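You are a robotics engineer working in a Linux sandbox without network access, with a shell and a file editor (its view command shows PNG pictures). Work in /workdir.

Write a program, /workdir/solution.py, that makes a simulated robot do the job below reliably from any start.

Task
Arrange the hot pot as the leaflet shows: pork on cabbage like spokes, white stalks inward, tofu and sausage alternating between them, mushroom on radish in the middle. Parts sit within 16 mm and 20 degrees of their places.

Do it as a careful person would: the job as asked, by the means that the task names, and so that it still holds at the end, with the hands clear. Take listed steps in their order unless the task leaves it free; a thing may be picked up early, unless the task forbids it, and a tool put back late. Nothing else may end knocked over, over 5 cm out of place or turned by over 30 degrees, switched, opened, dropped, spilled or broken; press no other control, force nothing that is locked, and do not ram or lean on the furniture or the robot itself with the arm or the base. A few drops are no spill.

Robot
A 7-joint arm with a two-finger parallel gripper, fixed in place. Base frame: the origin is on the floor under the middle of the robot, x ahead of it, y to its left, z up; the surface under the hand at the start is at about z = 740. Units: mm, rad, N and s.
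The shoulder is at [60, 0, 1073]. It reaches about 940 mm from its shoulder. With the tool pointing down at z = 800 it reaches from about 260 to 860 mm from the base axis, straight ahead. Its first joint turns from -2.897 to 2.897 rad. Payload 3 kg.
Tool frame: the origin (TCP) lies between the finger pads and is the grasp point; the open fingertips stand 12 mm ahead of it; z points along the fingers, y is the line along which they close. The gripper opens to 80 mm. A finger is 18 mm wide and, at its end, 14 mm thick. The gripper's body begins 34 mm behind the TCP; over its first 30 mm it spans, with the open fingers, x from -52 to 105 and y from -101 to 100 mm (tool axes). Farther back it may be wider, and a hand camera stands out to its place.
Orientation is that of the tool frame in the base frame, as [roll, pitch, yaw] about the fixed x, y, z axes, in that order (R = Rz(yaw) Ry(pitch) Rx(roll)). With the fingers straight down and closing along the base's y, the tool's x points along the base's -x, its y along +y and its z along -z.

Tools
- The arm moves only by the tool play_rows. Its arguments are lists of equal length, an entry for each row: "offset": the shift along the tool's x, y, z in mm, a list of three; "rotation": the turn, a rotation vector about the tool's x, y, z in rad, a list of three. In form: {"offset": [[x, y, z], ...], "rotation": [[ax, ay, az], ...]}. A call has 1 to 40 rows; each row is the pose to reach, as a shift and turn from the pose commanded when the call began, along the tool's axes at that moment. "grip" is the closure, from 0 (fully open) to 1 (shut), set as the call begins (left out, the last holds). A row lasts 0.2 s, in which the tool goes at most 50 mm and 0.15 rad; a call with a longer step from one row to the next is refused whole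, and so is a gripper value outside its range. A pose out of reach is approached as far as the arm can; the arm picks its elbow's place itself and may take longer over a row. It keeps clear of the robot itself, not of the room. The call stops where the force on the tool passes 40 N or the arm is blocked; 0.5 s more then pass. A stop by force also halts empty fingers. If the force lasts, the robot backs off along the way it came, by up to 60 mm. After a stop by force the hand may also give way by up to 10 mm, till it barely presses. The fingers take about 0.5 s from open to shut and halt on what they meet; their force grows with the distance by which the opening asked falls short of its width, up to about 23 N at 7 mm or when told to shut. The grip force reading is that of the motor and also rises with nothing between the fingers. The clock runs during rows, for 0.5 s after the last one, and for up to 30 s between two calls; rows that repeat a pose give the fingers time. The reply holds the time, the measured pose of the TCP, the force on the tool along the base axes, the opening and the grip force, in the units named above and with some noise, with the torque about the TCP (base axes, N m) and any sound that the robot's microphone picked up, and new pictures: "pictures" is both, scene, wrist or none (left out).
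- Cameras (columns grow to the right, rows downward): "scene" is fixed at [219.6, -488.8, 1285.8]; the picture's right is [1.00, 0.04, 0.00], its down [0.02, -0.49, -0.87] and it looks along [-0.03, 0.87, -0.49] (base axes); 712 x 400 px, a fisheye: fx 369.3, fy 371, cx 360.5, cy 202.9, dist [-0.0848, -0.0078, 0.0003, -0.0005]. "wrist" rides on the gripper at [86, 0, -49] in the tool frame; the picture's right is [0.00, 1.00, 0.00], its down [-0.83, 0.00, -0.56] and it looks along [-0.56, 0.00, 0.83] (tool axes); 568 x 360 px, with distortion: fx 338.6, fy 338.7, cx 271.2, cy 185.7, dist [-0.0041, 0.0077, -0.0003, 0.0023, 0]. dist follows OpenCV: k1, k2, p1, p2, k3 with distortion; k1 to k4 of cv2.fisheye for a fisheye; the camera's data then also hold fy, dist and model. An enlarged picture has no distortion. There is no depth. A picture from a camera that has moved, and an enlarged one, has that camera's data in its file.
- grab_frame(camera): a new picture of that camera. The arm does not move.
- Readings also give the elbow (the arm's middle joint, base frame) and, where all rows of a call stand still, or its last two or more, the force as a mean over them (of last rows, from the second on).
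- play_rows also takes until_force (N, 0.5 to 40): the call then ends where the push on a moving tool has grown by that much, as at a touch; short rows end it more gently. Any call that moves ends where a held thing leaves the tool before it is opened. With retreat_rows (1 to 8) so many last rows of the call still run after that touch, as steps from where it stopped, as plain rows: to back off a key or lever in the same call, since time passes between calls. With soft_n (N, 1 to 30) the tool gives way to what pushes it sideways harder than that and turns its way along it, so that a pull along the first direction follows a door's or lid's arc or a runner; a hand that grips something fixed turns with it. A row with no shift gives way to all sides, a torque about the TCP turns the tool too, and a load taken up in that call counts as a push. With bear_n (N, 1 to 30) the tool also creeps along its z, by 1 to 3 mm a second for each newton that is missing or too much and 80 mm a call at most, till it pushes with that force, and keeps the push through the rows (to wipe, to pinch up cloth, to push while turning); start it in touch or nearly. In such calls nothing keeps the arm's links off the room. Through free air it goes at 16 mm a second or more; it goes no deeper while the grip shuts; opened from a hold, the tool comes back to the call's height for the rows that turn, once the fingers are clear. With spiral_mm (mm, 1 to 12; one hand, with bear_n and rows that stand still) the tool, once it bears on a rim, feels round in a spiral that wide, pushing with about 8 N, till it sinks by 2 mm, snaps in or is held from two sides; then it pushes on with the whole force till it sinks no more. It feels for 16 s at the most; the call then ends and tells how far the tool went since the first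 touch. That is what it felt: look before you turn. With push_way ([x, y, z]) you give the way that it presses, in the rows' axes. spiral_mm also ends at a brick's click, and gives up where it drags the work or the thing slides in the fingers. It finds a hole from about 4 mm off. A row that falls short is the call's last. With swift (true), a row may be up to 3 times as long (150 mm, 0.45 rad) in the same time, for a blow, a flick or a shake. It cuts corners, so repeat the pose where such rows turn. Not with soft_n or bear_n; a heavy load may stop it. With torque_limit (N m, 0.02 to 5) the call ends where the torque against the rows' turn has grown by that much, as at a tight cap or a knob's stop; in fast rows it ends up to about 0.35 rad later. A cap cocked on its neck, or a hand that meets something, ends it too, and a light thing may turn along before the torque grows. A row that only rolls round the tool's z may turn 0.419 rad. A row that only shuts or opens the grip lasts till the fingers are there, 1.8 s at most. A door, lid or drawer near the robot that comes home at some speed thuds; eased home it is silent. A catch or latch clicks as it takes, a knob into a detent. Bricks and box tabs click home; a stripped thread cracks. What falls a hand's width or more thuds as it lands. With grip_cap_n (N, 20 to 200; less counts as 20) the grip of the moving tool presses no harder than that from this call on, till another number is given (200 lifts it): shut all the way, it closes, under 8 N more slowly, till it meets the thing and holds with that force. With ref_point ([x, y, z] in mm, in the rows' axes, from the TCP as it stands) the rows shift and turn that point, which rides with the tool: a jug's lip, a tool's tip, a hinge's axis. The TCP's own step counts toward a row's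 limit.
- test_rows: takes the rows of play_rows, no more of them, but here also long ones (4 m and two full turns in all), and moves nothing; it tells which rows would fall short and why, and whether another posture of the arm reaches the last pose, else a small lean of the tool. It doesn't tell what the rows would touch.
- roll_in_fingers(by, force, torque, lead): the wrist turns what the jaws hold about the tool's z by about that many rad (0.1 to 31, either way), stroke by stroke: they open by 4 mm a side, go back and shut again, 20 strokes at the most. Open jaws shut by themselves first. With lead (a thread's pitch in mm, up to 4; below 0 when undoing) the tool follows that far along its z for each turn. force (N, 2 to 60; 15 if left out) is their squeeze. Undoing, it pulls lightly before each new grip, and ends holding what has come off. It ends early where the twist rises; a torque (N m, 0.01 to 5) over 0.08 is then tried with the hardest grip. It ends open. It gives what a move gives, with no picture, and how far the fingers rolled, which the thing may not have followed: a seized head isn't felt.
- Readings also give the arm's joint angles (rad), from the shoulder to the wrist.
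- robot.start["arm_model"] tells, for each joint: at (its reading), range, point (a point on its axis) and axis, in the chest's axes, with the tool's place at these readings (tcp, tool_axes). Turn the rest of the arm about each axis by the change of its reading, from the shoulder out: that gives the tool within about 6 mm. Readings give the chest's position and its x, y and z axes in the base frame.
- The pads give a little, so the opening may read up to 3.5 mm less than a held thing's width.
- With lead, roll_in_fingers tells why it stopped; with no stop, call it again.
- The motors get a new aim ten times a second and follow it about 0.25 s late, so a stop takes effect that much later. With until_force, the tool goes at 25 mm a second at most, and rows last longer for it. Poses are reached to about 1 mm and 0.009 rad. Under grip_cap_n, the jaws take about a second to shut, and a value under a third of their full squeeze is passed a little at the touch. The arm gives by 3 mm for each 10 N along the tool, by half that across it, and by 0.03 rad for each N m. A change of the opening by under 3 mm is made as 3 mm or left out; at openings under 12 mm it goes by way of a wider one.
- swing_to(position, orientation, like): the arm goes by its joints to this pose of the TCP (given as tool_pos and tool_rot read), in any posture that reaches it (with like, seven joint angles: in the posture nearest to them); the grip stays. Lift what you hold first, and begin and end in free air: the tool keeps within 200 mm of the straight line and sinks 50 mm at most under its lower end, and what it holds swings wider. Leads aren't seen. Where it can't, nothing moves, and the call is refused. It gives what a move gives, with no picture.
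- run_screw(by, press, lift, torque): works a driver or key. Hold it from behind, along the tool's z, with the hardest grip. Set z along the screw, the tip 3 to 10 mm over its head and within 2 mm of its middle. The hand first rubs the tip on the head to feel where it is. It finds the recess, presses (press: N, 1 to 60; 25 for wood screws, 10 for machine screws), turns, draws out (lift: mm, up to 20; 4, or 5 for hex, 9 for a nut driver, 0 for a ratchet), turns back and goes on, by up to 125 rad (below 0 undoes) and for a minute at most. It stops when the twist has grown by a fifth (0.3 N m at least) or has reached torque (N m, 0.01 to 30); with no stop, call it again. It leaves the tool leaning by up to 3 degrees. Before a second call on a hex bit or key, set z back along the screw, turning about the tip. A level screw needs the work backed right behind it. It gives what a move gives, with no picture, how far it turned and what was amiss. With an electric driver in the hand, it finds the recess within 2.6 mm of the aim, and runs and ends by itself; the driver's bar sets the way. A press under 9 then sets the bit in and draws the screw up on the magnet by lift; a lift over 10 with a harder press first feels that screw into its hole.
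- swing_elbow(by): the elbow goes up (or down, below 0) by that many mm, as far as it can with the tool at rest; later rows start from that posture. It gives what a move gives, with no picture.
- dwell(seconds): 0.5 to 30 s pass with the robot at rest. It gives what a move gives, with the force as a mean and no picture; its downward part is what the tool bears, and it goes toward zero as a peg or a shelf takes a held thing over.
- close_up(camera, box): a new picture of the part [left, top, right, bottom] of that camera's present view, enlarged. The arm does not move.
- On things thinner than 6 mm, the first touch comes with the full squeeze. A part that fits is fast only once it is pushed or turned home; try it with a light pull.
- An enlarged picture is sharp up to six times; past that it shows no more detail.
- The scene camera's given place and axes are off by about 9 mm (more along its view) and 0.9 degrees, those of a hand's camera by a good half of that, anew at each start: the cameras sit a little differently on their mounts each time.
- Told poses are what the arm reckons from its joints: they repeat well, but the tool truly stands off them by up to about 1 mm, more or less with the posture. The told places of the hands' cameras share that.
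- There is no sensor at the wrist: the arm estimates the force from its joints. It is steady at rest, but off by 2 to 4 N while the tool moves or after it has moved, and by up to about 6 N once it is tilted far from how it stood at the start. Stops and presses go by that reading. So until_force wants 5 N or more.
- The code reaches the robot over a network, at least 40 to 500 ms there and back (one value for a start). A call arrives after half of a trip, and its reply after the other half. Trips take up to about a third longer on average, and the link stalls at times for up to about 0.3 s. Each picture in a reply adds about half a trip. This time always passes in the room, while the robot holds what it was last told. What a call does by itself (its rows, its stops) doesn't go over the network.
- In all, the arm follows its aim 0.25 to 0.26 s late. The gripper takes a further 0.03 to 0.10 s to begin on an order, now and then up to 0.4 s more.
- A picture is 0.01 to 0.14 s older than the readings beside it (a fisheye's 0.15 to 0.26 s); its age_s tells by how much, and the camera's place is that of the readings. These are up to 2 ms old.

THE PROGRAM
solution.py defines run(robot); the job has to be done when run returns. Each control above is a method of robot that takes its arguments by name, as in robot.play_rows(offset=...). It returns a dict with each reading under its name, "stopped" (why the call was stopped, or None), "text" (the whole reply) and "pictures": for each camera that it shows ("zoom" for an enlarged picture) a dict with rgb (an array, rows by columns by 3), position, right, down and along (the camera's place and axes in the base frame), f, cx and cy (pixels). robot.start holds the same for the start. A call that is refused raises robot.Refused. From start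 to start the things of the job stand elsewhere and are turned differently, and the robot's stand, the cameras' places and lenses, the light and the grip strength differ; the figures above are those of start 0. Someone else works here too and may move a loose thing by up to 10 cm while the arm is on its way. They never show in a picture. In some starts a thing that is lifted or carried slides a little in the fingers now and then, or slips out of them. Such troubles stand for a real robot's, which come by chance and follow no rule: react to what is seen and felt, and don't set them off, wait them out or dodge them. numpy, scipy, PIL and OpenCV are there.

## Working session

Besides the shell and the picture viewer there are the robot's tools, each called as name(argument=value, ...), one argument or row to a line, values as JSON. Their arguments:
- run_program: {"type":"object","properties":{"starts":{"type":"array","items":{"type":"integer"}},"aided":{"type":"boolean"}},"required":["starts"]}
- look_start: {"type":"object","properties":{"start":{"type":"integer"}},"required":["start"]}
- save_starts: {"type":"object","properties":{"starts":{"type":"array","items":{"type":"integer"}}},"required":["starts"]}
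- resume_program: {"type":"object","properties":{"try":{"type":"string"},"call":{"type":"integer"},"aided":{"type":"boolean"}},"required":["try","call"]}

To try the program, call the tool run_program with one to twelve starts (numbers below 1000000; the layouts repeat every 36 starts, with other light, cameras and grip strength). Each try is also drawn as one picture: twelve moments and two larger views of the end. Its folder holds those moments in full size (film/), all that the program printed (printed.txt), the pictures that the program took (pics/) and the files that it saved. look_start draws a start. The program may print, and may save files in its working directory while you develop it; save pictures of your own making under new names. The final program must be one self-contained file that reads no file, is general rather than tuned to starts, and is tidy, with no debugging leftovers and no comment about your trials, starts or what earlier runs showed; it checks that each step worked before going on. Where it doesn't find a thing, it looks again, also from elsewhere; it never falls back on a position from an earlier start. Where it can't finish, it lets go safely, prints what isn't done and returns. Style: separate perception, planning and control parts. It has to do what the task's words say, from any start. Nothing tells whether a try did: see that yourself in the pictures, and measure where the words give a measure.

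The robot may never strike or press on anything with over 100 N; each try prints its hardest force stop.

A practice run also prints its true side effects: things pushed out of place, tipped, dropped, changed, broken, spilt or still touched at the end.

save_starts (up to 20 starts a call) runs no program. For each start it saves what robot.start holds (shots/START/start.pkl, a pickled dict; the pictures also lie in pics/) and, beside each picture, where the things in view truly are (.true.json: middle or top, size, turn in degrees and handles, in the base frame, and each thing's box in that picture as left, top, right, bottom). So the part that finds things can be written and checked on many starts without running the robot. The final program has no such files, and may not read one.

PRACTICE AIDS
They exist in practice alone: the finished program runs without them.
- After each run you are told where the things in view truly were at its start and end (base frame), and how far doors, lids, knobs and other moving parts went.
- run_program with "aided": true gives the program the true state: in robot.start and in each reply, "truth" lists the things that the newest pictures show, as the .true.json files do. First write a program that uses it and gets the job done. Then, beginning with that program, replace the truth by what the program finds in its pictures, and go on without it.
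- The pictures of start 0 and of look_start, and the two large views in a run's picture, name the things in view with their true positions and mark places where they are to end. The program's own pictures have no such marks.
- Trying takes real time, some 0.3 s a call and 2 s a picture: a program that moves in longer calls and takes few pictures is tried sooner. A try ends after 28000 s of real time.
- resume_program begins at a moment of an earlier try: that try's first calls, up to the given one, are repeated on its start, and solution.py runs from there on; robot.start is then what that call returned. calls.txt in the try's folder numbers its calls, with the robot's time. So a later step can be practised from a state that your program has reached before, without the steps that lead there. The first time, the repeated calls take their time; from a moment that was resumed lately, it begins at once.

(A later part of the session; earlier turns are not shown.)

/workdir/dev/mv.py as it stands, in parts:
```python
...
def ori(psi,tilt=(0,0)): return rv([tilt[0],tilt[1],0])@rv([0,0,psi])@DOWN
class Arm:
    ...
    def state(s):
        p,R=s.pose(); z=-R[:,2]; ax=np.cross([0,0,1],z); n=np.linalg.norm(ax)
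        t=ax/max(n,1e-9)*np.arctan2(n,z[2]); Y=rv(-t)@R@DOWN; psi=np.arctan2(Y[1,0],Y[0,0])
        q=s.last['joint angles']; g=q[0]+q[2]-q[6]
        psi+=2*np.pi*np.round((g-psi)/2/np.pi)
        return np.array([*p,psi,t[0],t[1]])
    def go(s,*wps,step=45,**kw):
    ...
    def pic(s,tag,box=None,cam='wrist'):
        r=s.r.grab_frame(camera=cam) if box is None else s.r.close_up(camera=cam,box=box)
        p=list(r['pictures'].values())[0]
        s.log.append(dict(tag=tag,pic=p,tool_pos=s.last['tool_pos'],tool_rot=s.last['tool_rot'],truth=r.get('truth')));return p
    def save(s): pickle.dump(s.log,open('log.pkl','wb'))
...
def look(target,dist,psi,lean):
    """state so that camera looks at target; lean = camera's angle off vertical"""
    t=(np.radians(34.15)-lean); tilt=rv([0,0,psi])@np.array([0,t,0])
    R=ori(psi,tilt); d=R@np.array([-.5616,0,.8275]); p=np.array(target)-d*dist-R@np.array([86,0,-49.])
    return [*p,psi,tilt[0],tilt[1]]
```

View /workdir/dev/m.png

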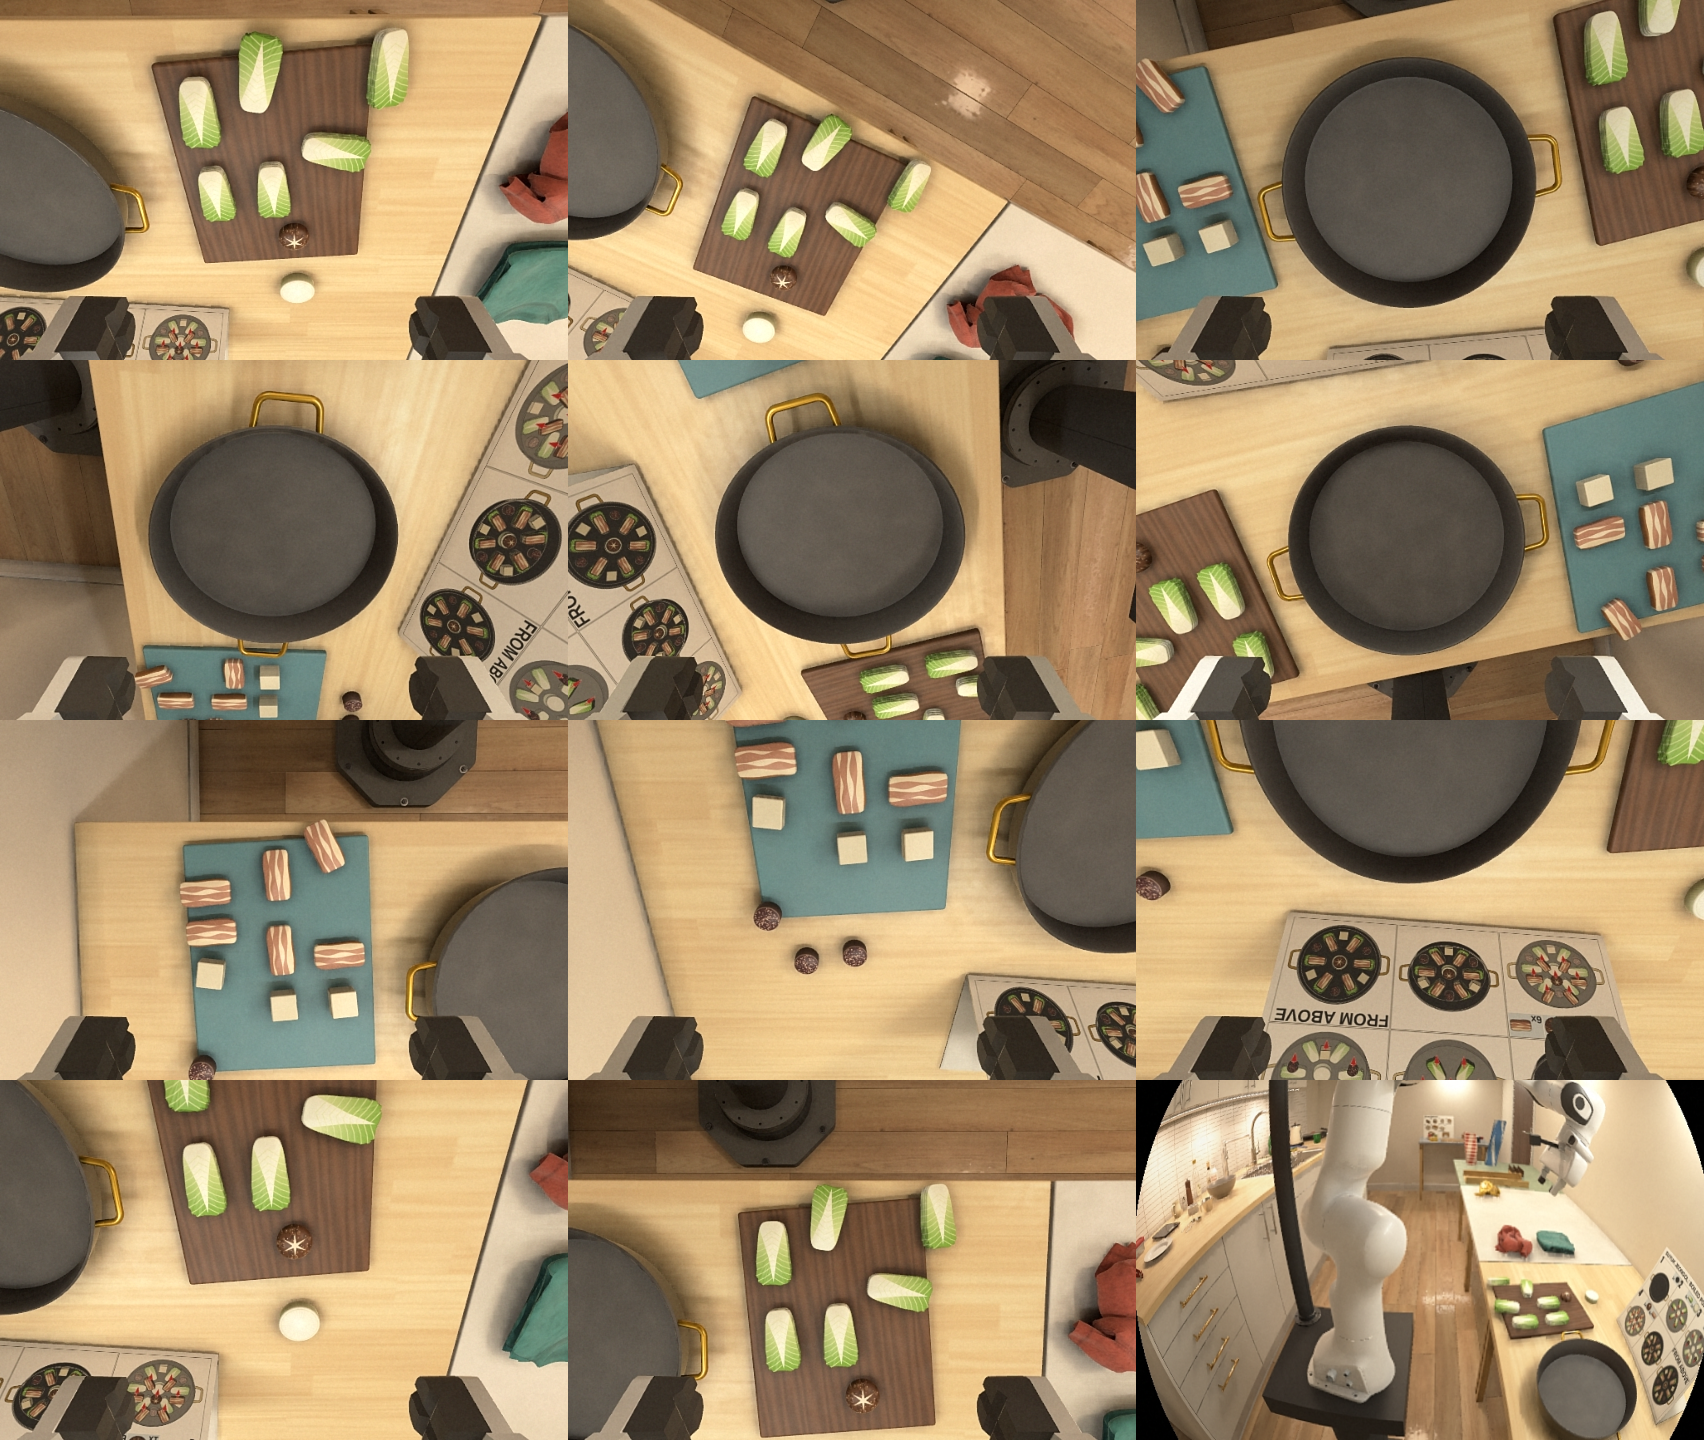

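```bash
cd /workdir; cat > dev/e5.py <<'E'
def run(robot):
    import sys;sys.stdout=open('out.txt','w')
    A=Arm(robot);th=robot.start['truth']
    A.log.append(dict(tag='start',pic=robot.start['pictures']['wrist'],tool_pos=A.last['tool_pos'],tool_rot=A.last['tool_rot'],truth=th))
    pot=[t for t in th if t['name']=='shallow pot'][0];c=np.array(pot['centre'][:2]);a=np.radians(pot['yaw']);U=np.array([np.cos(a),np.sin(a)]);V=np.array([-U[1],U[0]])
    s=A.state();az=np.arctan2(s[1],s[0])
    A.go([*s[:2],1120,s[3]],look([560*np.cos(az),560*np.sin(az),765],480,az,np.radians(28)));A.pic('lookout')
    az=np.arctan2(c[1],c[0]-60)
    def reset():
        A.go([*c,1050,az]);A.last=robot.swing_to(position=[*c,1050],orientation=Rot.from_matrix(ori(az)).as_euler('xyz').tolist(),like=[az,0,0,2.1,0,1,0])
    for dp,dist,lean in[(0,420,10),(-1.3,430,30),(1.5,430,30),(3.1,450,15)]:
        A.go(look([*c,770],dist,az+dp,np.radians(lean)));A.pic('pot')
    psi=a+np.pi/2
    for u,v,lean in[(350,-90,15),(350,100,30),(0,200,30),(-350,100,30),(-350,-90,15)]:
        A.go(look([*(c+u*U+v*V),755],430,psi,np.radians(lean)));A.pic('survey')
    reset()
    T=[t for t in th if t['name'][0]!='s'];n=0;sel=[]
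    for k,t in enumerate(T):
        if t['tilt']>3 or k in(3,4,5,11): sel.append(t)
    sel+=[dict(name='veg',centre=[*(c-340*U+140*V),760])]
    sel.sort(key=lambda t:np.dot(t['centre'][:2],U))
    mid=False
    for t in sel:
        p=np.array(t['centre']);pz=np.arctan2(p[1],p[0]-60);r=np.hypot(p[0]-60,p[1])
        if np.dot(p[:2]-c,U)>0 and not mid: reset();mid=True
        if r<740: vs=[(-1.3,30),(0,20),(1.3,30)]
        else: vs=[(-.6,45),(0,52),(.6,45)] if r<800 else [(-.3,55),(0,60),(.3,55)]
        for dp,lean in vs:
            A.go(look(p,290 if t['name']=='veg' else 230 if r<740 else 280,pz+dp,np.radians(lean)));A.pic('near');A.log[-1]['thing']=t
    reset();A.pic('scene',cam='scene')
    A.save()
E
cat dev/mv.py dev/e5.py > solution.py
```

```text
(no output)
```

run_program(
  starts=[1,2,3,5,6,7],
  aided=true,
)

```text
start 1: the program ran to its end; ended at 152 s after 92 calls; force stops 0; side effects: none; picture: runs/009_start1/film.png
truly, at the start (base frame, mm): shallow pot middle [421.0, 356.0, 765.0], turned -45.0 degrees; cabbage stack middle [32.0, 549.0, 758.0], turned 163.0 degrees; pork slice middle [493.0, 65.0, 758.0], turned 21.0 degrees; tofu cube middle [606.0, 214.0, 764.0], turned 9.0 degrees; cabbage stack middle [134.0, 537.0, 760.0], turned 43.0 degrees; pork slice middle [558.0, 5.0, 758.0], turned 87.0 degrees; tofu cube middle [681.0, 153.0, 764.0], turned -38.0 degrees; cabbage stack middle [134.0, 623.0, 760.0], turned 46.0 degrees; pork slice middle [628.0, -91.0, 754.0], turned 7.0 degrees; tofu cube middle [802.0, 90.0, 759.0], turned 64.0 degrees; cabbage stack middle [149.0, 743.0, 757.0], turned 173.0 degrees; pork slice middle [698.0, 91.0, 758.0], turned 42.0 degrees; blood sausage slice middle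 [806.0, 226.0, 750.0], turned 98.0 degrees; cabbage stack middle [243.0, 571.0, 760.0], turned 112.0 degrees; pork slice middle [637.0, 100.0, 758.0], turned 52.0 degrees; blood sausage slice middle [711.0, 265.0, 756.0], turned 136.0 degrees
truly, at the end (base frame, mm): shallow pot middle [421.0, 356.0, 765.0], turned -45.0 degrees; cabbage stack middle [32.0, 549.0, 758.0], turned 163.0 degrees; pork slice middle [493.0, 65.0, 758.0], turned 21.0 degrees; tofu cube middle [606.0, 214.0, 764.0], turned 9.0 degrees; cabbage stack middle [134.0, 537.0, 760.0], turned 43.0 degrees; pork slice middle [558.0, 5.0, 758.0], turned 87.0 degrees; tofu cube middle [681.0, 153.0, 764.0], turned -38.0 degrees; cabbage stack middle [134.0, 623.0, 760.0], turned 46.0 degrees; pork slice middle [628.0, -91.0, 754.0], turned 7.0 degrees; cabbage stack middle [149.0, 743.0, 757.0], turned 173.0 degrees; pork slice middle [698.0, 91.0, 758.0], turned 42.0 degrees; blood sausage slice middle [806.0, 226.0, 750.0], turned 98.0 degrees; cabbage stack middle [243.0, 571.0, 760.0], turned 112.0 degrees; pork slice middle [637.0, 100.0, 758.0], turned 52.0 degrees; blood sausage slice middle [711.0, 265.0, 756.0], turned 136.0 degrees; cabbage stack middle [151.0, 438.0, 758.0], turned -7.0 degrees

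start 2: the program ran to its end; ended at 140 s after 88 calls; force stops 0; side effects: none; picture: runs/009_start2/film.png
truly, at the start (base frame, mm): shallow pot middle [419.0, 431.0, 765.0], turned -45.0 degrees; cabbage stack middle [-7.0, 636.0, 760.0], turned -41.0 degrees; pork slice middle [478.0, 140.0, 757.0], turned 43.0 degrees; tofu cube middle [681.0, 34.0, 758.0], turned 142.0 degrees; cabbage stack middle [112.0, 590.0, 760.0], turned 43.0 degrees; pork slice middle [601.0, 69.0, 758.0], turned 76.0 degrees; tofu cube middle [687.0, 231.0, 764.0], turned -43.0 degrees; cabbage stack middle [136.0, 488.0, 759.0], turned -176.0 degrees; pork slice middle [625.0, -18.0, 746.0], turned 161.0 degrees; tofu cube middle [739.0, 179.0, 764.0], turned -47.0 degrees; cabbage stack middle [119.0, 789.0, 757.0], turned -93.0 degrees; pork slice middle [576.0, 255.0, 758.0], turned 142.0 degrees; blood sausage slice middle [721.0, 315.0, 762.0], turned -91.0 degrees; cabbage stack middle [80.0, 683.0, 760.0], turned 136.0 degrees; pork slice middle [829.0, 211.0, 758.0], turned -94.0 degrees; blood sausage slice middle [758.0, 240.0, 762.0], turned 37.0 degrees
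truly, at the end (base frame, mm): shallow pot middle [419.0, 431.0, 765.0], turned -45.0 degrees; cabbage stack middle [-7.0, 636.0, 760.0], turned -41.0 degrees; pork slice middle [478.0, 140.0, 757.0], turned 43.0 degrees; tofu cube middle [681.0, 34.0, 758.0], turned 142.0 degrees; cabbage stack middle [112.0, 590.0, 760.0], turned 43.0 degrees; pork slice middle [601.0, 69.0, 758.0], turned 76.0 degrees; tofu cube middle [687.0, 231.0, 764.0], turned -43.0 degrees; cabbage stack middle [136.0, 488.0, 759.0], turned -176.0 degrees; pork slice middle [625.0, -18.0, 746.0], turned 161.0 degrees; tofu cube middle [739.0, 179.0, 764.0], turned -47.0 degrees; cabbage stack middle [119.0, 789.0, 757.0], turned -93.0 degrees; pork slice middle [576.0, 255.0, 758.0], turned 142.0 degrees; blood sausage slice middle [721.0, 315.0, 762.0], turned -91.0 degrees; cabbage stack middle [80.0, 683.0, 760.0], turned 136.0 degrees; cabbage stack middle [220.0, 573.0, 760.0], turned 147.0 degrees; pork slice middle [697.0, 100.0, 758.0], turned -39.0 degrees

start 3: the program ran to its end; ended at 165 s after 79 calls; force stops 0; side effects: none; picture: runs/009_start3/film.png
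truly, at the start (base frame, mm): shallow pot middle [452.0, -89.0, 765.0], turned -90.0 degrees; cabbage stack middle [321.0, 362.0, 760.0], turned 20.0 degrees; pork slice middle [276.0, -327.0, 754.0], turned -51.0 degrees; tofu cube middle [292.0, -571.0, 756.0], turned 85.0 degrees; cabbage stack middle [345.0, 260.0, 760.0], turned -27.0 degrees; pork slice middle [298.0, -423.0, 758.0], turned 52.0 degrees; tofu cube middle [510.0, -401.0, 764.0], turned -171.0 degrees; cabbage stack middle [329.0, 176.0, 760.0], turned -6.0 degrees; pork slice middle [392.0, -526.0, 758.0], turned -137.0 degrees; tofu cube middle [565.0, -556.0, 759.0], turned 163.0 degrees; cabbage stack middle [436.0, 353.0, 760.0], turned -47.0 degrees; pork slice middle [430.0, -348.0, 758.0], turned 1.0 degrees; blood sausage slice middle [650.0, -457.0, 750.0], turned -103.0 degrees; cabbage stack middle [443.0, 244.0, 760.0], turned -4.0 degrees; pork slice middle [426.0, -411.0, 758.0], turned -7.0 degrees; blood sausage slice middle [626.0, -517.0, 750.0], turned 149.0 degrees
truly, at the end (base frame, mm): shallow pot middle [452.0, -89.0, 765.0], turned -90.0 degrees; cabbage stack middle [321.0, 362.0, 760.0], turned 20.0 degrees; pork slice middle [276.0, -327.0, 754.0], turned -51.0 degrees; tofu cube middle [292.0, -571.0, 756.0], turned 85.0 degrees; cabbage stack middle [345.0, 260.0, 760.0], turned -27.0 degrees; pork slice middle [298.0, -423.0, 758.0], turned 52.0 degrees; tofu cube middle [510.0, -401.0, 764.0], turned -171.0 degrees; cabbage stack middle [329.0, 176.0, 760.0], turned -6.0 degrees; pork slice middle [392.0, -526.0, 758.0], turned -137.0 degrees; tofu cube middle [565.0, -556.0, 759.0], turned 163.0 degrees; cabbage stack middle [436.0, 353.0, 760.0],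 turned -47.0 degrees; pork slice middle [430.0, -348.0, 758.0], turned 1.0 degrees; blood sausage slice middle [650.0, -457.0, 750.0], turned -103.0 degrees; cabbage stack middle [443.0, 244.0, 760.0], turned -4.0 degrees; pork slice middle [426.0, -411.0, 758.0], turned -7.0 degrees; blood sausage slice middle [626.0, -517.0, 750.0], turned 149.0 degrees

start 5: the program ran to its end; ended at 139 s after 66 calls; force stops 0; side effects: none; picture: runs/009_start5/film.png
truly, at the start (base frame, mm): shallow pot middle [357.0, 430.0, 765.0], turned -43.0 degrees; cabbage stack middle [-50.0, 639.0, 760.0], turned -139.0 degrees; pork slice middle [443.0, 127.0, 758.0], turned -130.0 degrees; tofu cube middle [564.0, 284.0, 764.0], turned -42.0 degrees; cabbage stack middle [20.0, 597.0, 760.0], turned 37.0 degrees; pork slice middle [501.0, 116.0, 758.0], turned 46.0 degrees; tofu cube middle [518.0, 251.0, 764.0], turned 19.0 degrees; cabbage stack middle [70.0, 530.0, 760.0], turned 112.0 degrees; pork slice middle [553.0, 64.0, 758.0], turned 41.0 degrees; tofu cube middle [750.0, 171.0, 757.0], turned -147.0 degrees; cabbage stack middle [34.0, 749.0, 760.0], turned -126.0 degrees; pork slice middle [566.0, 177.0, 758.0], turned 92.0 degrees; blood sausage slice middle [721.0, 346.0, 750.0], turned -34.0 degrees; cabbage stack middle [140.0, 666.0, 760.0], turned -131.0 degrees; pork slice middle [629.0, 52.0, 746.0], turned -141.0 degrees; blood sausage slice middle [660.0, 383.0, 750.0], turned 81.0 degrees
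truly, at the end (base frame, mm): shallow pot middle [357.0, 430.0, 765.0], turned -43.0 degrees; cabbage stack middle [-50.0, 639.0, 760.0], turned -139.0 degrees; pork slice middle [443.0, 127.0, 758.0], turned -130.0 degrees; tofu cube middle [564.0, 284.0, 764.0], turned -42.0 degrees; cabbage stack middle [20.0, 597.0, 760.0], turned 37.0 degrees; pork slice middle [501.0, 116.0, 758.0], turned 46.0 degrees; tofu cube middle [518.0, 251.0, 764.0], turned 19.0 degrees; cabbage stack middle [70.0, 530.0, 760.0], turned 112.0 degrees; pork slice middle [553.0, 64.0, 758.0], turned 41.0 degrees; cabbage stack middle [34.0, 749.0, 760.0], turned -126.0 degrees; pork slice middle [566.0, 177.0, 758.0], turned 92.0 degrees; blood sausage slice middle [721.0, 346.0, 750.0], turned -34.0 degrees; cabbage stack middle [140.0, 666.0, 760.0], turned -131.0 degrees; pork slice middle [629.0, 52.0, 746.0], turned -141.0 degrees; blood sausage slice middle [660.0, 383.0, 750.0], turned 81.0 degrees; cabbage stack middle [163.0, 588.0, 760.0], turned -137.0 degrees

start 6: the program ran to its end; ended at 129 s after 80 calls; force stops 0; side effects: none; picture: runs/009_start6/film.png
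truly, at the start (base frame, mm): shallow pot middle [451.0, -242.0, 765.0], turned -90.0 degrees; cabbage stack middle [326.0, 214.0, 760.0], turned -108.0 degrees; pork slice middle [306.0, -505.0, 758.0], turned -82.0 degrees; tofu cube middle [366.0, -704.0, 759.0], turned -136.0 degrees; cabbage stack middle [337.0, 117.0, 760.0], turned 2.0 degrees; pork slice middle [358.0, -625.0, 758.0], turned -101.0 degrees; tofu cube middle [499.0, -572.0, 764.0], turned -88.0 degrees; cabbage stack middle [337.0, 27.0, 760.0], turned 101.0 degrees; pork slice middle [286.0, -635.0, 757.0], turned -173.0 degrees; tofu cube middle [499.0, -720.0, 756.0], turned -176.0 degrees; cabbage stack middle [439.0, 202.0, 760.0], turned 8.0 degrees; pork slice middle [390.0, -511.0, 758.0], turned -145.0 degrees; blood sausage slice middle [586.0, -665.0, 762.0], turned 61.0 degrees; cabbage stack middle [447.0, 128.0, 760.0], turned 5.0 degrees; pork slice middle [430.0, -572.0, 758.0], turned 2.0 degrees; blood sausage slice middle [580.0, -538.0, 762.0], turned 173.0 degrees
truly, at the end (base frame, mm): shallow pot middle [451.0, -242.0, 765.0], turned -90.0 degrees; cabbage stack middle [326.0, 214.0, 760.0], turned -108.0 degrees; pork slice middle [306.0, -505.0, 758.0], turned -82.0 degrees; tofu cube middle [366.0, -704.0, 759.0], turned -136.0 degrees; cabbage stack middle [337.0, 117.0, 760.0], turned 2.0 degrees; pork slice middle [358.0, -625.0, 758.0], turned -101.0 degrees; tofu cube middle [499.0, -572.0, 764.0], turned -88.0 degrees; cabbage stack middle [337.0, 27.0, 760.0], turned 101.0 degrees; pork slice middle [286.0, -635.0, 757.0], turned -173.0 degrees; tofu cube middle [499.0, -720.0, 756.0], turned -176.0 degrees; cabbage stack middle [439.0, 202.0,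 760.0], turned 8.0 degrees; pork slice middle [390.0, -511.0, 758.0], turned -145.0 degrees; blood sausage slice middle [586.0, -665.0, 762.0], turned 61.0 degrees; cabbage stack middle [447.0, 128.0, 760.0], turned 5.0 degrees; pork slice middle [430.0, -572.0, 758.0], turned 2.0 degrees; blood sausage slice middle [580.0, -538.0, 762.0], turned 173.0 degrees

start 7: the program ran to its end; ended at 129 s after 79 calls; force stops 0; side effects: none; picture: runs/009_start7/film.png
truly, at the start (base frame, mm): shallow pot middle [519.0, 326.0, 765.0], turned -44.0 degrees; cabbage stack middle [115.0, 560.0, 757.0], turned 17.0 degrees; pork slice middle [605.0, 64.0, 758.0], turned 123.0 degrees; tofu cube middle [748.0, 175.0, 764.0], turned -43.0 degrees; cabbage stack middle [167.0, 470.0, 760.0], turned -26.0 degrees; pork slice middle [655.0, -4.0, 758.0], turned -72.0 degrees; tofu cube middle [799.0, 122.0, 764.0], turned -44.0 degrees; cabbage stack middle [270.0, 431.0, 760.0], turned 42.0 degrees; pork slice middle [701.0, -91.0, 755.0], turned -25.0 degrees; tofu cube middle [822.0, -42.0, 758.0], turned -146.0 degrees; cabbage stack middle [237.0, 633.0, 760.0], turned 101.0 degrees; pork slice middle [681.0, 123.0, 758.0], turned -51.0 degrees; blood sausage slice middle [916.0, 226.0, 750.0], turned 1.0 degrees; cabbage stack middle [296.0, 561.0, 760.0], turned 44.0 degrees; pork slice middle [749.0, 74.0, 758.0], turned 45.0 degrees; blood sausage slice middle [922.0, 121.0, 762.0], turned 101.0 degrees
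truly, at the end (base frame, mm): shallow pot middle [519.0, 326.0, 765.0], turned -44.0 degrees; cabbage stack middle [115.0, 560.0, 757.0], turned 17.0 degrees; pork slice middle [605.0, 64.0, 758.0], turned 123.0 degrees; tofu cube middle [748.0, 175.0, 764.0], turned -43.0 degrees; cabbage stack middle [167.0, 470.0, 760.0], turned -26.0 degrees; tofu cube middle [799.0, 122.0, 764.0], turned -44.0 degrees; cabbage stack middle [270.0, 431.0, 760.0], turned 42.0 degrees; pork slice middle [701.0, -91.0, 755.0], turned -25.0 degrees; cabbage stack middle [237.0, 633.0, 760.0], turned 101.0 degrees; pork slice middle [681.0, 123.0, 758.0], turned -51.0 degrees; blood sausage slice middle [916.0, 226.0, 750.0], turned 1.0 degrees; cabbage stack middle [296.0, 561.0, 760.0], turned 44.0 degrees; pork slice middle [749.0, 74.0, 758.0], turned 45.0 degrees; blood sausage slice middle [922.0, 121.0, 762.0], turned 101.0 degrees; cabbage stack middle [348.0, 509.0, 760.0], turned 46.0 degrees; pork slice middle [800.0, 20.0, 758.0], turned 48.0 degrees
```

```bash
cd /workdir; ls runs
```

```text
002_start1
003_start10
004_start1
005_start4
006_start8
007_start8
008_start0
009_start1
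009_start2
009_start3
009_start5
009_start6
009_start7
```

run_program(
  starts=[12,13,14,15,16,17,18,19,20,21],
  aided=true,
)

```text
start 12: the program ran to its end; ended at 108 s after 60 calls; force stops 0; side effects: none; picture: runs/010_start12/film.png
truly, at the start (base frame, mm): shallow pot middle [497.0, 215.0, 765.0], turned -47.0 degrees; cabbage stack middle [117.0, 458.0, 760.0], turned 136.0 degrees; pork slice middle [627.0, -52.0, 758.0], turned -63.0 degrees; tofu cube middle [705.0, 71.0, 764.0], turned -42.0 degrees; cabbage stack middle [59.0, 405.0, 756.0], turned -24.0 degrees; pork slice middle [608.0, -140.0, 755.0], turned 71.0 degrees; tofu cube middle [839.0, -90.0, 759.0], turned 3.0 degrees; cabbage stack middle [250.0, 310.0, 760.0], turned -153.0 degrees; pork slice middle [694.0, -191.0, 758.0], turned -154.0 degrees; tofu cube middle [810.0, -33.0, 764.0], turned -47.0 degrees; cabbage stack middle [175.0, 496.0, 760.0], turned -54.0 degrees; pork slice middle [656.0, 23.0, 758.0], turned 46.0 degrees; blood sausage slice middle [885.0, 117.0, 750.0], turned -115.0 degrees; cabbage stack middle [260.0, 455.0, 760.0], turned 44.0 degrees; pork slice middle [742.0, -1.0, 758.0], turned -172.0 degrees; blood sausage slice middle [801.0, 63.0, 762.0], turned -46.0 degrees
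truly, at the end (base frame, mm): shallow pot middle [497.0, 215.0, 765.0], turned -47.0 degrees; cabbage stack middle [117.0, 458.0, 760.0], turned 136.0 degrees; pork slice middle [627.0, -52.0, 758.0], turned -63.0 degrees; tofu cube middle [705.0, 71.0, 764.0], turned -42.0 degrees; cabbage stack middle [59.0, 405.0, 756.0], turned -24.0 degrees; pork slice middle [608.0, -140.0, 755.0], turned 71.0 degrees; tofu cube middle [839.0, -90.0, 759.0], turned 3.0 degrees; cabbage stack middle [250.0, 310.0, 760.0], turned -153.0 degrees; pork slice middle [694.0, -191.0, 758.0], turned -154.0 degrees; tofu cube middle [810.0, -33.0, 764.0], turned -47.0 degrees; cabbage stack middle [175.0, 496.0, 760.0], turned -54.0 degrees; pork slice middle [656.0, 23.0, 758.0], turned 46.0 degrees; blood sausage slice middle [885.0, 117.0, 750.0], turned -115.0 degrees; cabbage stack middle [260.0, 455.0, 760.0], turned 44.0 degrees; pork slice middle [742.0, -1.0, 758.0], turned -172.0 degrees; blood sausage slice middle [801.0, 63.0, 762.0], turned -46.0 degrees

start 13: the program ran to its end; ended at 175 s after 94 calls; force stops 0; side effects: none; picture: runs/010_start13/film.png
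truly, at the start (base frame, mm): shallow pot middle [525.0, 254.0, 765.0], turned -45.0 degrees; cabbage stack middle [90.0, 463.0, 758.0], turned 150.0 degrees; pork slice middle [585.0, -15.0, 758.0], turned -85.0 degrees; tofu cube middle [895.0, -24.0, 760.0], turned -102.0 degrees; cabbage stack middle [181.0, 407.0, 760.0], turned 152.0 degrees; pork slice middle [677.0, -61.0, 758.0], turned 46.0 degrees; tofu cube middle [723.0, 76.0, 764.0], turned -3.0 degrees; cabbage stack middle [235.0, 308.0, 758.0], turned 87.0 degrees; pork slice middle [730.0, -113.0, 758.0], turned 41.0 degrees; tofu cube middle [794.0, -138.0, 758.0], turned 163.0 degrees; cabbage stack middle [194.0, 562.0, 759.0], turned -56.0 degrees; pork slice middle [675.0, 29.0, 758.0], turned -45.0 degrees; blood sausage slice middle [817.0, 178.0, 757.0], turned -154.0 degrees; cabbage stack middle [296.0, 491.0, 760.0], turned 44.0 degrees; pork slice middle [765.0, 14.0, 758.0], turned 136.0 degrees; blood sausage slice middle [875.0, 52.0, 762.0], turned -52.0 degrees
truly, at the end (base frame, mm): shallow pot middle [525.0, 254.0, 765.0], turned -45.0 degrees; cabbage stack middle [90.0, 463.0, 758.0], turned 150.0 degrees; tofu cube middle [895.0, -24.0, 760.0], turned -102.0 degrees; cabbage stack middle [181.0, 407.0, 760.0], turned 152.0 degrees; pork slice middle [677.0, -61.0, 758.0], turned 46.0 degrees; tofu cube middle [723.0, 76.0, 764.0], turned -3.0 degrees; cabbage stack middle [235.0, 308.0, 758.0], turned 87.0 degrees; pork slice middle [730.0, -113.0, 758.0], turned 41.0 degrees; tofu cube middle [794.0, -138.0, 758.0], turned 163.0 degrees; cabbage stack middle [194.0, 562.0, 759.0], turned -56.0 degrees; pork slice middle [675.0, 29.0, 758.0], turned -45.0 degrees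; blood sausage slice middle [817.0, 178.0, 757.0], turned -154.0 degrees; cabbage stack middle [296.0, 491.0, 760.0], turned 44.0 degrees; pork slice middle [765.0, 14.0, 758.0], turned 136.0 degrees; blood sausage slice middle [875.0, 52.0, 762.0], turned -52.0 degrees; cabbage stack middle [334.0, 408.0, 760.0], turned 154.0 degrees

start 14: the program ran to its end; ended at 119 s after 67 calls; force stops 0; side effects: none; picture: runs/010_start14/film.png
truly, at the start (base frame, mm): shallow pot middle [454.0, 250.0, 765.0], turned -48.0 degrees; cabbage stack middle [74.0, 520.0, 760.0], turned -97.0 degrees; pork slice middle [554.0, -8.0, 758.0], turned 43.0 degrees; tofu cube middle [670.0, 107.0, 764.0], turned -42.0 degrees; cabbage stack middle [135.0, 448.0, 760.0], turned 38.0 degrees; pork slice middle [607.0, -61.0, 758.0], turned 46.0 degrees; tofu cube middle [722.0, 54.0, 764.0], turned -43.0 degrees; cabbage stack middle [185.0, 393.0, 760.0], turned 39.0 degrees; pork slice middle [659.0, -113.0, 758.0], turned 41.0 degrees; tofu cube middle [693.0, -161.0, 759.0], turned 165.0 degrees; cabbage stack middle [167.0, 577.0, 760.0], turned 44.0 degrees; pork slice middle [631.0, 47.0, 758.0], turned 78.0 degrees; blood sausage slice middle [832.0, 10.0, 762.0], turned -84.0 degrees; cabbage stack middle [217.0, 522.0, 760.0], turned 41.0 degrees; pork slice middle [695.0, -28.0, 758.0], turned 33.0 degrees; blood sausage slice middle [808.0, 92.0, 762.0], turned 144.0 degrees
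truly, at the end (base frame, mm): shallow pot middle [454.0, 250.0, 765.0], turned -48.0 degrees; cabbage stack middle [74.0, 520.0, 760.0], turned -97.0 degrees; pork slice middle [554.0, -8.0, 758.0], turned 43.0 degrees; tofu cube middle [670.0, 107.0, 764.0], turned -42.0 degrees; cabbage stack middle [135.0, 448.0, 760.0], turned 38.0 degrees; pork slice middle [607.0, -61.0, 758.0], turned 46.0 degrees; tofu cube middle [722.0, 54.0, 764.0], turned -43.0 degrees; cabbage stack middle [185.0, 393.0, 760.0], turned 39.0 degrees; pork slice middle [659.0, -113.0, 758.0], turned 41.0 degrees; tofu cube middle [693.0, -161.0, 759.0], turned 165.0 degrees; cabbage stack middle [167.0, 577.0, 760.0], turned 44.0 degrees; pork slice middle [631.0, 47.0, 758.0], turned 78.0 degrees; blood sausage slice middle [832.0, 10.0, 762.0], turned -84.0 degrees; cabbage stack middle [217.0, 522.0, 760.0], turned 41.0 degrees; pork slice middle [695.0, -28.0, 758.0], turned 33.0 degrees; blood sausage slice middle [808.0, 92.0, 762.0], turned 144.0 degrees

start 15: the program ran to its end; ended at 153 s after 90 calls; force stops 0; side effects: none; picture: runs/010_start15/film.png
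truly, at the start (base frame, mm): shallow pot middle [516.0, 383.0, 765.0], turned -44.0 degrees; cabbage stack middle [61.0, 566.0, 756.0], turned 17.0 degrees; pork slice middle [532.0, 82.0, 756.0], turned 114.0 degrees; tofu cube middle [805.0, 24.0, 758.0], turned 63.0 degrees; cabbage stack middle [189.0, 509.0, 760.0], turned 41.0 degrees; pork slice middle [638.0, 48.0, 758.0], turned 46.0 degrees; tofu cube middle [754.0, 163.0, 764.0], turned -43.0 degrees; cabbage stack middle [268.0, 454.0, 760.0], turned 40.0 degrees; pork slice middle [709.0, -65.0, 755.0], turned 125.0 degrees; tofu cube middle [797.0, 126.0, 764.0], turned 69.0 degrees; cabbage stack middle [213.0, 690.0, 760.0], turned 43.0 degrees; pork slice middle [898.0, 137.0, 757.0], turned 129.0 degrees; blood sausage slice middle [708.0, 234.0, 762.0], turned 164.0 degrees; cabbage stack middle [262.0, 619.0, 760.0], turned 109.0 degrees; pork slice middle [657.0, 162.0, 758.0], turned 122.0 degrees; blood sausage slice middle [831.0, 179.0, 762.0], turned 156.0 degrees
truly, at the end (base frame, mm): shallow pot middle [516.0, 383.0, 765.0], turned -44.0 degrees; cabbage stack middle [61.0, 566.0, 756.0], turned 17.0 degrees; pork slice middle [532.0, 82.0, 756.0], turned 114.0 degrees; tofu cube middle [805.0, 24.0, 758.0], turned 63.0 degrees; cabbage stack middle [189.0, 509.0, 760.0], turned 41.0 degrees; pork slice middle [638.0, 48.0, 758.0], turned 46.0 degrees; tofu cube middle [754.0, 163.0, 764.0], turned -43.0 degrees; cabbage stack middle [268.0, 454.0, 760.0], turned 40.0 degrees; pork slice middle [709.0, -65.0, 755.0], turned 125.0 degrees; tofu cube middle [797.0, 126.0, 764.0], turned 69.0 degrees; cabbage stack middle [213.0, 690.0, 760.0], turned 43.0 degrees; pork slice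 middle [898.0, 137.0, 757.0], turned 129.0 degrees; blood sausage slice middle [708.0, 234.0, 762.0], turned 164.0 degrees; cabbage stack middle [262.0, 619.0, 760.0], turned 109.0 degrees; pork slice middle [657.0, 162.0, 758.0], turned 122.0 degrees; blood sausage slice middle [831.0, 179.0, 762.0], turned 156.0 degrees

start 16: the program ran to its end; ended at 132 s after 75 calls; force stops 0; side effects: none; picture: runs/010_start16/film.png
truly, at the start (base frame, mm): shallow pot middle [451.0, -242.0, 765.0], turned -90.0 degrees; cabbage stack middle [287.0, 218.0, 760.0], turned 53.0 degrees; pork slice middle [437.0, -576.0, 758.0], turned -7.0 degrees; tofu cube middle [462.0, -460.0, 764.0], turned 108.0 degrees; cabbage stack middle [330.0, 108.0, 760.0], turned -8.0 degrees; pork slice middle [295.0, -532.0, 758.0], turned 55.0 degrees; tofu cube middle [281.0, -704.0, 752.0], turned -30.0 degrees; cabbage stack middle [275.0, 21.0, 760.0], turned -20.0 degrees; pork slice middle [336.0, -646.0, 758.0], turned -4.0 degrees; tofu cube middle [362.0, -567.0, 764.0], turned -150.0 degrees; cabbage stack middle [579.0, 225.0, 757.0], turned -82.0 degrees; pork slice middle [419.0, -513.0, 758.0], turned 174.0 degrees; blood sausage slice middle [600.0, -467.0, 758.0], turned 50.0 degrees; cabbage stack middle [440.0, 100.0, 760.0], turned -5.0 degrees; pork slice middle [357.0, -707.0, 753.0], turned 164.0 degrees; blood sausage slice middle [615.0, -643.0, 750.0], turned -27.0 degrees
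truly, at the end (base frame, mm): shallow pot middle [451.0, -242.0, 765.0], turned -90.0 degrees; cabbage stack middle [287.0, 218.0, 760.0], turned 53.0 degrees; pork slice middle [437.0, -576.0, 758.0], turned -7.0 degrees; tofu cube middle [462.0, -460.0, 764.0], turned 108.0 degrees; cabbage stack middle [330.0, 108.0, 760.0], turned -8.0 degrees; pork slice middle [295.0, -532.0, 758.0], turned 55.0 degrees; tofu cube middle [281.0, -704.0, 752.0], turned -30.0 degrees; cabbage stack middle [275.0, 21.0, 760.0], turned -20.0 degrees; pork slice middle [336.0, -646.0, 758.0], turned -4.0 degrees; tofu cube middle [362.0, -567.0, 764.0], turned -150.0 degrees; cabbage stack middle [579.0, 225.0, 757.0], turned -82.0 degrees; pork slice middle [419.0, -513.0, 758.0], turned 174.0 degrees; blood sausage slice middle [600.0, -467.0, 758.0], turned 50.0 degrees; cabbage stack middle [440.0, 100.0, 760.0], turned -5.0 degrees; pork slice middle [357.0, -707.0, 753.0], turned 164.0 degrees; blood sausage slice middle [615.0, -643.0, 750.0], turned -27.0 degrees

start 17: the program ran to its end; ended at 115 s after 67 calls; force stops 0; side effects: none; picture: runs/010_start17/film.png
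truly, at the start (base frame, mm): shallow pot middle [469.0, 282.0, 765.0], turned -47.0 degrees; cabbage stack middle [49.0, 483.0, 755.0], turned -55.0 degrees; pork slice middle [562.0, 1.0, 758.0], turned 120.0 degrees; tofu cube middle [721.0, 136.0, 764.0], turned -40.0 degrees; cabbage stack middle [161.0, 462.0, 760.0], turned -107.0 degrees; pork slice middle [647.0, -44.0, 758.0], turned 152.0 degrees; tofu cube middle [774.0, 85.0, 764.0], turned -41.0 degrees; cabbage stack middle [238.0, 412.0, 760.0], turned -100.0 degrees; pork slice middle [733.0, -117.0, 758.0], turned 140.0 degrees; tofu cube middle [859.0, 18.0, 764.0], turned 50.0 degrees; cabbage stack middle [208.0, 578.0, 760.0], turned 47.0 degrees; pork slice middle [650.0, 92.0, 758.0], turned -47.0 degrees; blood sausage slice middle [862.0, 159.0, 750.0], turned 57.0 degrees; cabbage stack middle [260.0, 526.0, 760.0], turned 44.0 degrees; pork slice middle [727.0, 35.0, 758.0], turned 48.0 degrees; blood sausage slice middle [881.0, 95.0, 762.0], turned -133.0 degrees
truly, at the end (base frame, mm): shallow pot middle [469.0, 282.0, 765.0], turned -47.0 degrees; cabbage stack middle [49.0, 483.0, 755.0], turned -55.0 degrees; pork slice middle [562.0, 1.0, 758.0], turned 120.0 degrees; tofu cube middle [721.0, 136.0, 764.0], turned -40.0 degrees; cabbage stack middle [161.0, 462.0, 760.0], turned -107.0 degrees; pork slice middle [647.0, -44.0, 758.0], turned 152.0 degrees; tofu cube middle [774.0, 85.0, 764.0], turned -41.0 degrees; cabbage stack middle [238.0, 412.0, 760.0], turned -100.0 degrees; pork slice middle [733.0, -117.0, 758.0], turned 140.0 degrees; tofu cube middle [859.0, 18.0, 764.0], turned 50.0 degrees; cabbage stack middle [208.0, 578.0, 760.0], turned 47.0 degrees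; pork slice middle [650.0, 92.0, 758.0], turned -47.0 degrees; blood sausage slice middle [862.0, 159.0, 750.0], turned 57.0 degrees; cabbage stack middle [260.0, 526.0, 760.0], turned 44.0 degrees; pork slice middle [727.0, 35.0, 758.0], turned 48.0 degrees; blood sausage slice middle [881.0, 95.0, 762.0], turned -133.0 degrees

start 18: the program ran to its end; ended at 127 s after 74 calls; force stops 0; side effects: none; picture: runs/010_start18/film.png
truly, at the start (base frame, mm): shallow pot middle [384.0, 325.0, 765.0], turned -45.0 degrees; cabbage stack middle [-13.0, 566.0, 760.0], turned 153.0 degrees; pork slice middle [474.0, 62.0, 758.0], turned 126.0 degrees; tofu cube middle [578.0, 206.0, 764.0], turned 161.0 degrees; cabbage stack middle [47.0, 442.0, 760.0], turned -134.0 degrees; pork slice middle [536.0, 10.0, 758.0], turned 46.0 degrees; tofu cube middle [651.0, 125.0, 764.0], turned -43.0 degrees; cabbage stack middle [118.0, 417.0, 760.0], turned 30.0 degrees; tofu cube middle [747.0, 25.0, 758.0], turned -156.0 degrees; cabbage stack middle [82.0, 659.0, 760.0], turned -40.0 degrees; pork slice middle [524.0, 121.0, 758.0], turned -88.0 degrees; blood sausage slice middle [661.0, 265.0, 756.0], turned -176.0 degrees; cabbage stack middle [139.0, 562.0, 760.0], turned 45.0 degrees; pork slice middle [574.0, -79.0, 758.0], turned 131.0 degrees; blood sausage slice middle [735.0, 233.0, 750.0], turned -170.0 degrees; cabbage stack middle [224.0, 520.0, 760.0], turned -68.0 degrees
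truly, at the end (base frame, mm): shallow pot middle [384.0, 325.0, 765.0], turned -45.0 degrees; cabbage stack middle [-13.0, 566.0, 760.0], turned 153.0 degrees; pork slice middle [474.0, 62.0, 758.0], turned 126.0 degrees; tofu cube middle [578.0, 206.0, 764.0], turned 161.0 degrees; cabbage stack middle [47.0, 442.0, 760.0], turned -134.0 degrees; pork slice middle [536.0, 10.0, 758.0], turned 46.0 degrees; tofu cube middle [651.0, 125.0, 764.0], turned -43.0 degrees; cabbage stack middle [118.0, 417.0, 760.0], turned 30.0 degrees; pork slice middle [634.0, -63.0, 757.0], turned -51.0 degrees; tofu cube middle [747.0, 25.0, 758.0], turned -156.0 degrees; cabbage stack middle [82.0, 659.0, 760.0], turned -40.0 degrees; pork slice middle [524.0, 121.0, 758.0], turned -88.0 degrees; blood sausage slice middle [661.0, 265.0, 756.0], turned -176.0 degrees; cabbage stack middle [139.0, 562.0, 760.0], turned 45.0 degrees; pork slice middle [574.0, -79.0, 758.0], turned 131.0 degrees; blood sausage slice middle [735.0, 233.0, 750.0], turned -170.0 degrees

start 19: the program ran to its end; ended at 106 s after 71 calls; force stops 0; side effects: none; picture: runs/010_start19/film.png
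truly, at the start (base frame, mm): shallow pot middle [469.0, 348.0, 765.0], turned -47.0 degrees; cabbage stack middle [43.0, 499.0, 760.0], turned -151.0 degrees; pork slice middle [519.0, 44.0, 758.0], turned -118.0 degrees; tofu cube middle [648.0, 216.0, 764.0], turned 43.0 degrees; cabbage stack middle [141.0, 483.0, 760.0], turned 42.0 degrees; pork slice middle [590.0, -23.0, 758.0], turned 122.0 degrees; tofu cube middle [830.0, 48.0, 760.0], turned -101.0 degrees; cabbage stack middle [195.0, 432.0, 760.0], turned 43.0 degrees; pork slice middle [651.0, -92.0, 758.0], turned 112.0 degrees; tofu cube middle [774.0, 73.0, 764.0], turned -47.0 degrees; cabbage stack middle [141.0, 614.0, 760.0], turned 151.0 degrees; pork slice middle [628.0, 115.0, 758.0], turned -155.0 degrees; blood sausage slice middle [857.0, 214.0, 750.0], turned 147.0 degrees; cabbage stack middle [217.0, 562.0, 760.0], turned 46.0 degrees; pork slice middle [682.0, -11.0, 758.0], turned -92.0 degrees; blood sausage slice middle [829.0, 185.0, 756.0], turned -41.0 degrees
truly, at the end (base frame, mm): shallow pot middle [469.0, 348.0, 765.0], turned -47.0 degrees; cabbage stack middle [43.0, 499.0, 760.0], turned -151.0 degrees; pork slice middle [519.0, 44.0, 758.0], turned -118.0 degrees; tofu cube middle [648.0, 216.0, 764.0], turned 43.0 degrees; cabbage stack middle [141.0, 483.0, 760.0], turned 42.0 degrees; pork slice middle [590.0, -23.0, 758.0], turned 122.0 degrees; tofu cube middle [830.0, 48.0, 760.0], turned -101.0 degrees; cabbage stack middle [195.0, 432.0, 760.0], turned 43.0 degrees; pork slice middle [651.0, -92.0, 758.0], turned 112.0 degrees; tofu cube middle [774.0, 73.0, 764.0], turned -47.0 degrees; cabbage stack middle [141.0, 614.0, 760.0], turned 151.0 degrees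; pork slice middle [628.0, 115.0, 758.0], turned -155.0 degrees; blood sausage slice middle [857.0, 214.0, 750.0], turned 147.0 degrees; cabbage stack middle [217.0, 562.0, 760.0], turned 46.0 degrees; pork slice middle [682.0, -11.0, 758.0], turned -92.0 degrees; blood sausage slice middle [829.0, 185.0, 756.0], turned -41.0 degrees

start 20: the program ran to its end; ended at 112 s after 66 calls; force stops 0; side effects: none; picture: runs/010_start20/film.png
truly, at the start (base frame, mm): shallow pot middle [459.0, 396.0, 765.0], turned -42.0 degrees; cabbage stack middle [64.0, 660.0, 759.0], turned 112.0 degrees; pork slice middle [509.0, 116.0, 758.0], turned -146.0 degrees; tofu cube middle [624.0, 80.0, 764.0], turned 48.0 degrees; cabbage stack middle [125.0, 492.0, 760.0], turned 62.0 degrees; pork slice middle [563.0, 49.0, 756.0], turned 38.0 degrees; tofu cube middle [749.0, 32.0, 758.0], turned 123.0 degrees; cabbage stack middle [220.0, 492.0, 760.0], turned 47.0 degrees; pork slice middle [662.0, 0.0, 758.0], turned 115.0 degrees; tofu cube middle [693.0, 235.0, 764.0], turned -165.0 degrees; cabbage stack middle [161.0, 688.0, 760.0], turned 47.0 degrees; pork slice middle [579.0, 175.0, 758.0], turned 64.0 degrees; blood sausage slice middle [753.0, 319.0, 750.0], turned -153.0 degrees; cabbage stack middle [214.0, 636.0, 760.0], turned 45.0 degrees; pork slice middle [682.0, 139.0, 758.0], turned 71.0 degrees; blood sausage slice middle [831.0, 308.0, 750.0], turned 73.0 degrees
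truly, at the end (base frame, mm): shallow pot middle [459.0, 396.0, 765.0], turned -42.0 degrees; cabbage stack middle [64.0, 660.0, 759.0], turned 112.0 degrees; pork slice middle [509.0, 116.0, 758.0], turned -146.0 degrees; tofu cube middle [624.0, 80.0, 764.0], turned 48.0 degrees; cabbage stack middle [125.0, 492.0, 760.0], turned 62.0 degrees; pork slice middle [563.0, 49.0, 756.0], turned 38.0 degrees; cabbage stack middle [220.0, 492.0, 760.0], turned 47.0 degrees; pork slice middle [662.0, 0.0, 758.0], turned 115.0 degrees; tofu cube middle [693.0, 235.0, 764.0], turned -165.0 degrees; cabbage stack middle [161.0, 688.0, 760.0], turned 47.0 degrees; pork slice middle [579.0, 175.0, 758.0], turned 64.0 degrees; blood sausage slice middle [753.0, 319.0, 750.0], turned -153.0 degrees; cabbage stack middle [214.0, 636.0, 760.0], turned 45.0 degrees; blood sausage slice middle [831.0, 308.0, 750.0], turned 73.0 degrees; cabbage stack middle [267.0, 584.0, 760.0], turned 47.0 degrees; blood sausage slice middle [822.0, 204.0, 762.0], turned -73.0 degrees

start 21: the program ran to its end; ended at 99 s after 60 calls; force stops 0; side effects: none; picture: runs/010_start21/film.png
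truly, at the start (base frame, mm): shallow pot middle [337.0, 413.0, 765.0], turned -46.0 degrees; cabbage stack middle [-21.0, 684.0, 760.0], turned 109.0 degrees; pork slice middle [409.0, 165.0, 758.0], turned -137.0 degrees; tofu cube middle [564.0, 298.0, 764.0], turned -114.0 degrees; cabbage stack middle [47.0, 612.0, 760.0], turned 39.0 degrees; pork slice middle [501.0, 116.0, 758.0], turned 46.0 degrees; tofu cube middle [548.0, 162.0, 764.0], turned -170.0 degrees; cabbage stack middle [94.0, 535.0, 760.0], turned 155.0 degrees; pork slice middle [519.0, 38.0, 758.0], turned -131.0 degrees; tofu cube middle [668.0, 179.0, 764.0], turned -47.0 degrees; cabbage stack middle [55.0, 744.0, 760.0], turned 77.0 degrees; pork slice middle [515.0, 235.0, 758.0], turned 46.0 degrees; blood sausage slice middle [747.0, 327.0, 750.0], turned -27.0 degrees; cabbage stack middle [128.0, 686.0, 760.0], turned 42.0 degrees; pork slice middle [752.0, 208.0, 758.0], turned -30.0 degrees; blood sausage slice middle [799.0, 264.0, 750.0], turned -58.0 degrees
truly, at the end (base frame, mm): shallow pot middle [337.0, 413.0, 765.0], turned -46.0 degrees; cabbage stack middle [-21.0, 684.0, 760.0], turned 109.0 degrees; pork slice middle [409.0, 165.0, 758.0], turned -137.0 degrees; tofu cube middle [564.0, 298.0, 764.0], turned -114.0 degrees; cabbage stack middle [47.0, 612.0, 760.0], turned 39.0 degrees; pork slice middle [501.0, 116.0, 758.0], turned 46.0 degrees; tofu cube middle [548.0, 162.0, 764.0], turned -170.0 degrees; cabbage stack middle [94.0, 535.0, 760.0], turned 155.0 degrees; pork slice middle [519.0, 38.0, 758.0], turned -131.0 degrees; tofu cube middle [668.0, 179.0, 764.0], turned -47.0 degrees; cabbage stack middle [55.0, 744.0, 760.0], turned 77.0 degrees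; pork slice middle [515.0, 235.0, 758.0], turned 46.0 degrees; blood sausage slice middle [747.0, 327.0, 750.0], turned -27.0 degrees; cabbage stack middle [128.0, 686.0, 760.0], turned 42.0 degrees; pork slice middle [752.0, 208.0, 758.0], turned -30.0 degrees; blood sausage slice middle [799.0, 264.0, 750.0], turned -58.0 degrees
```

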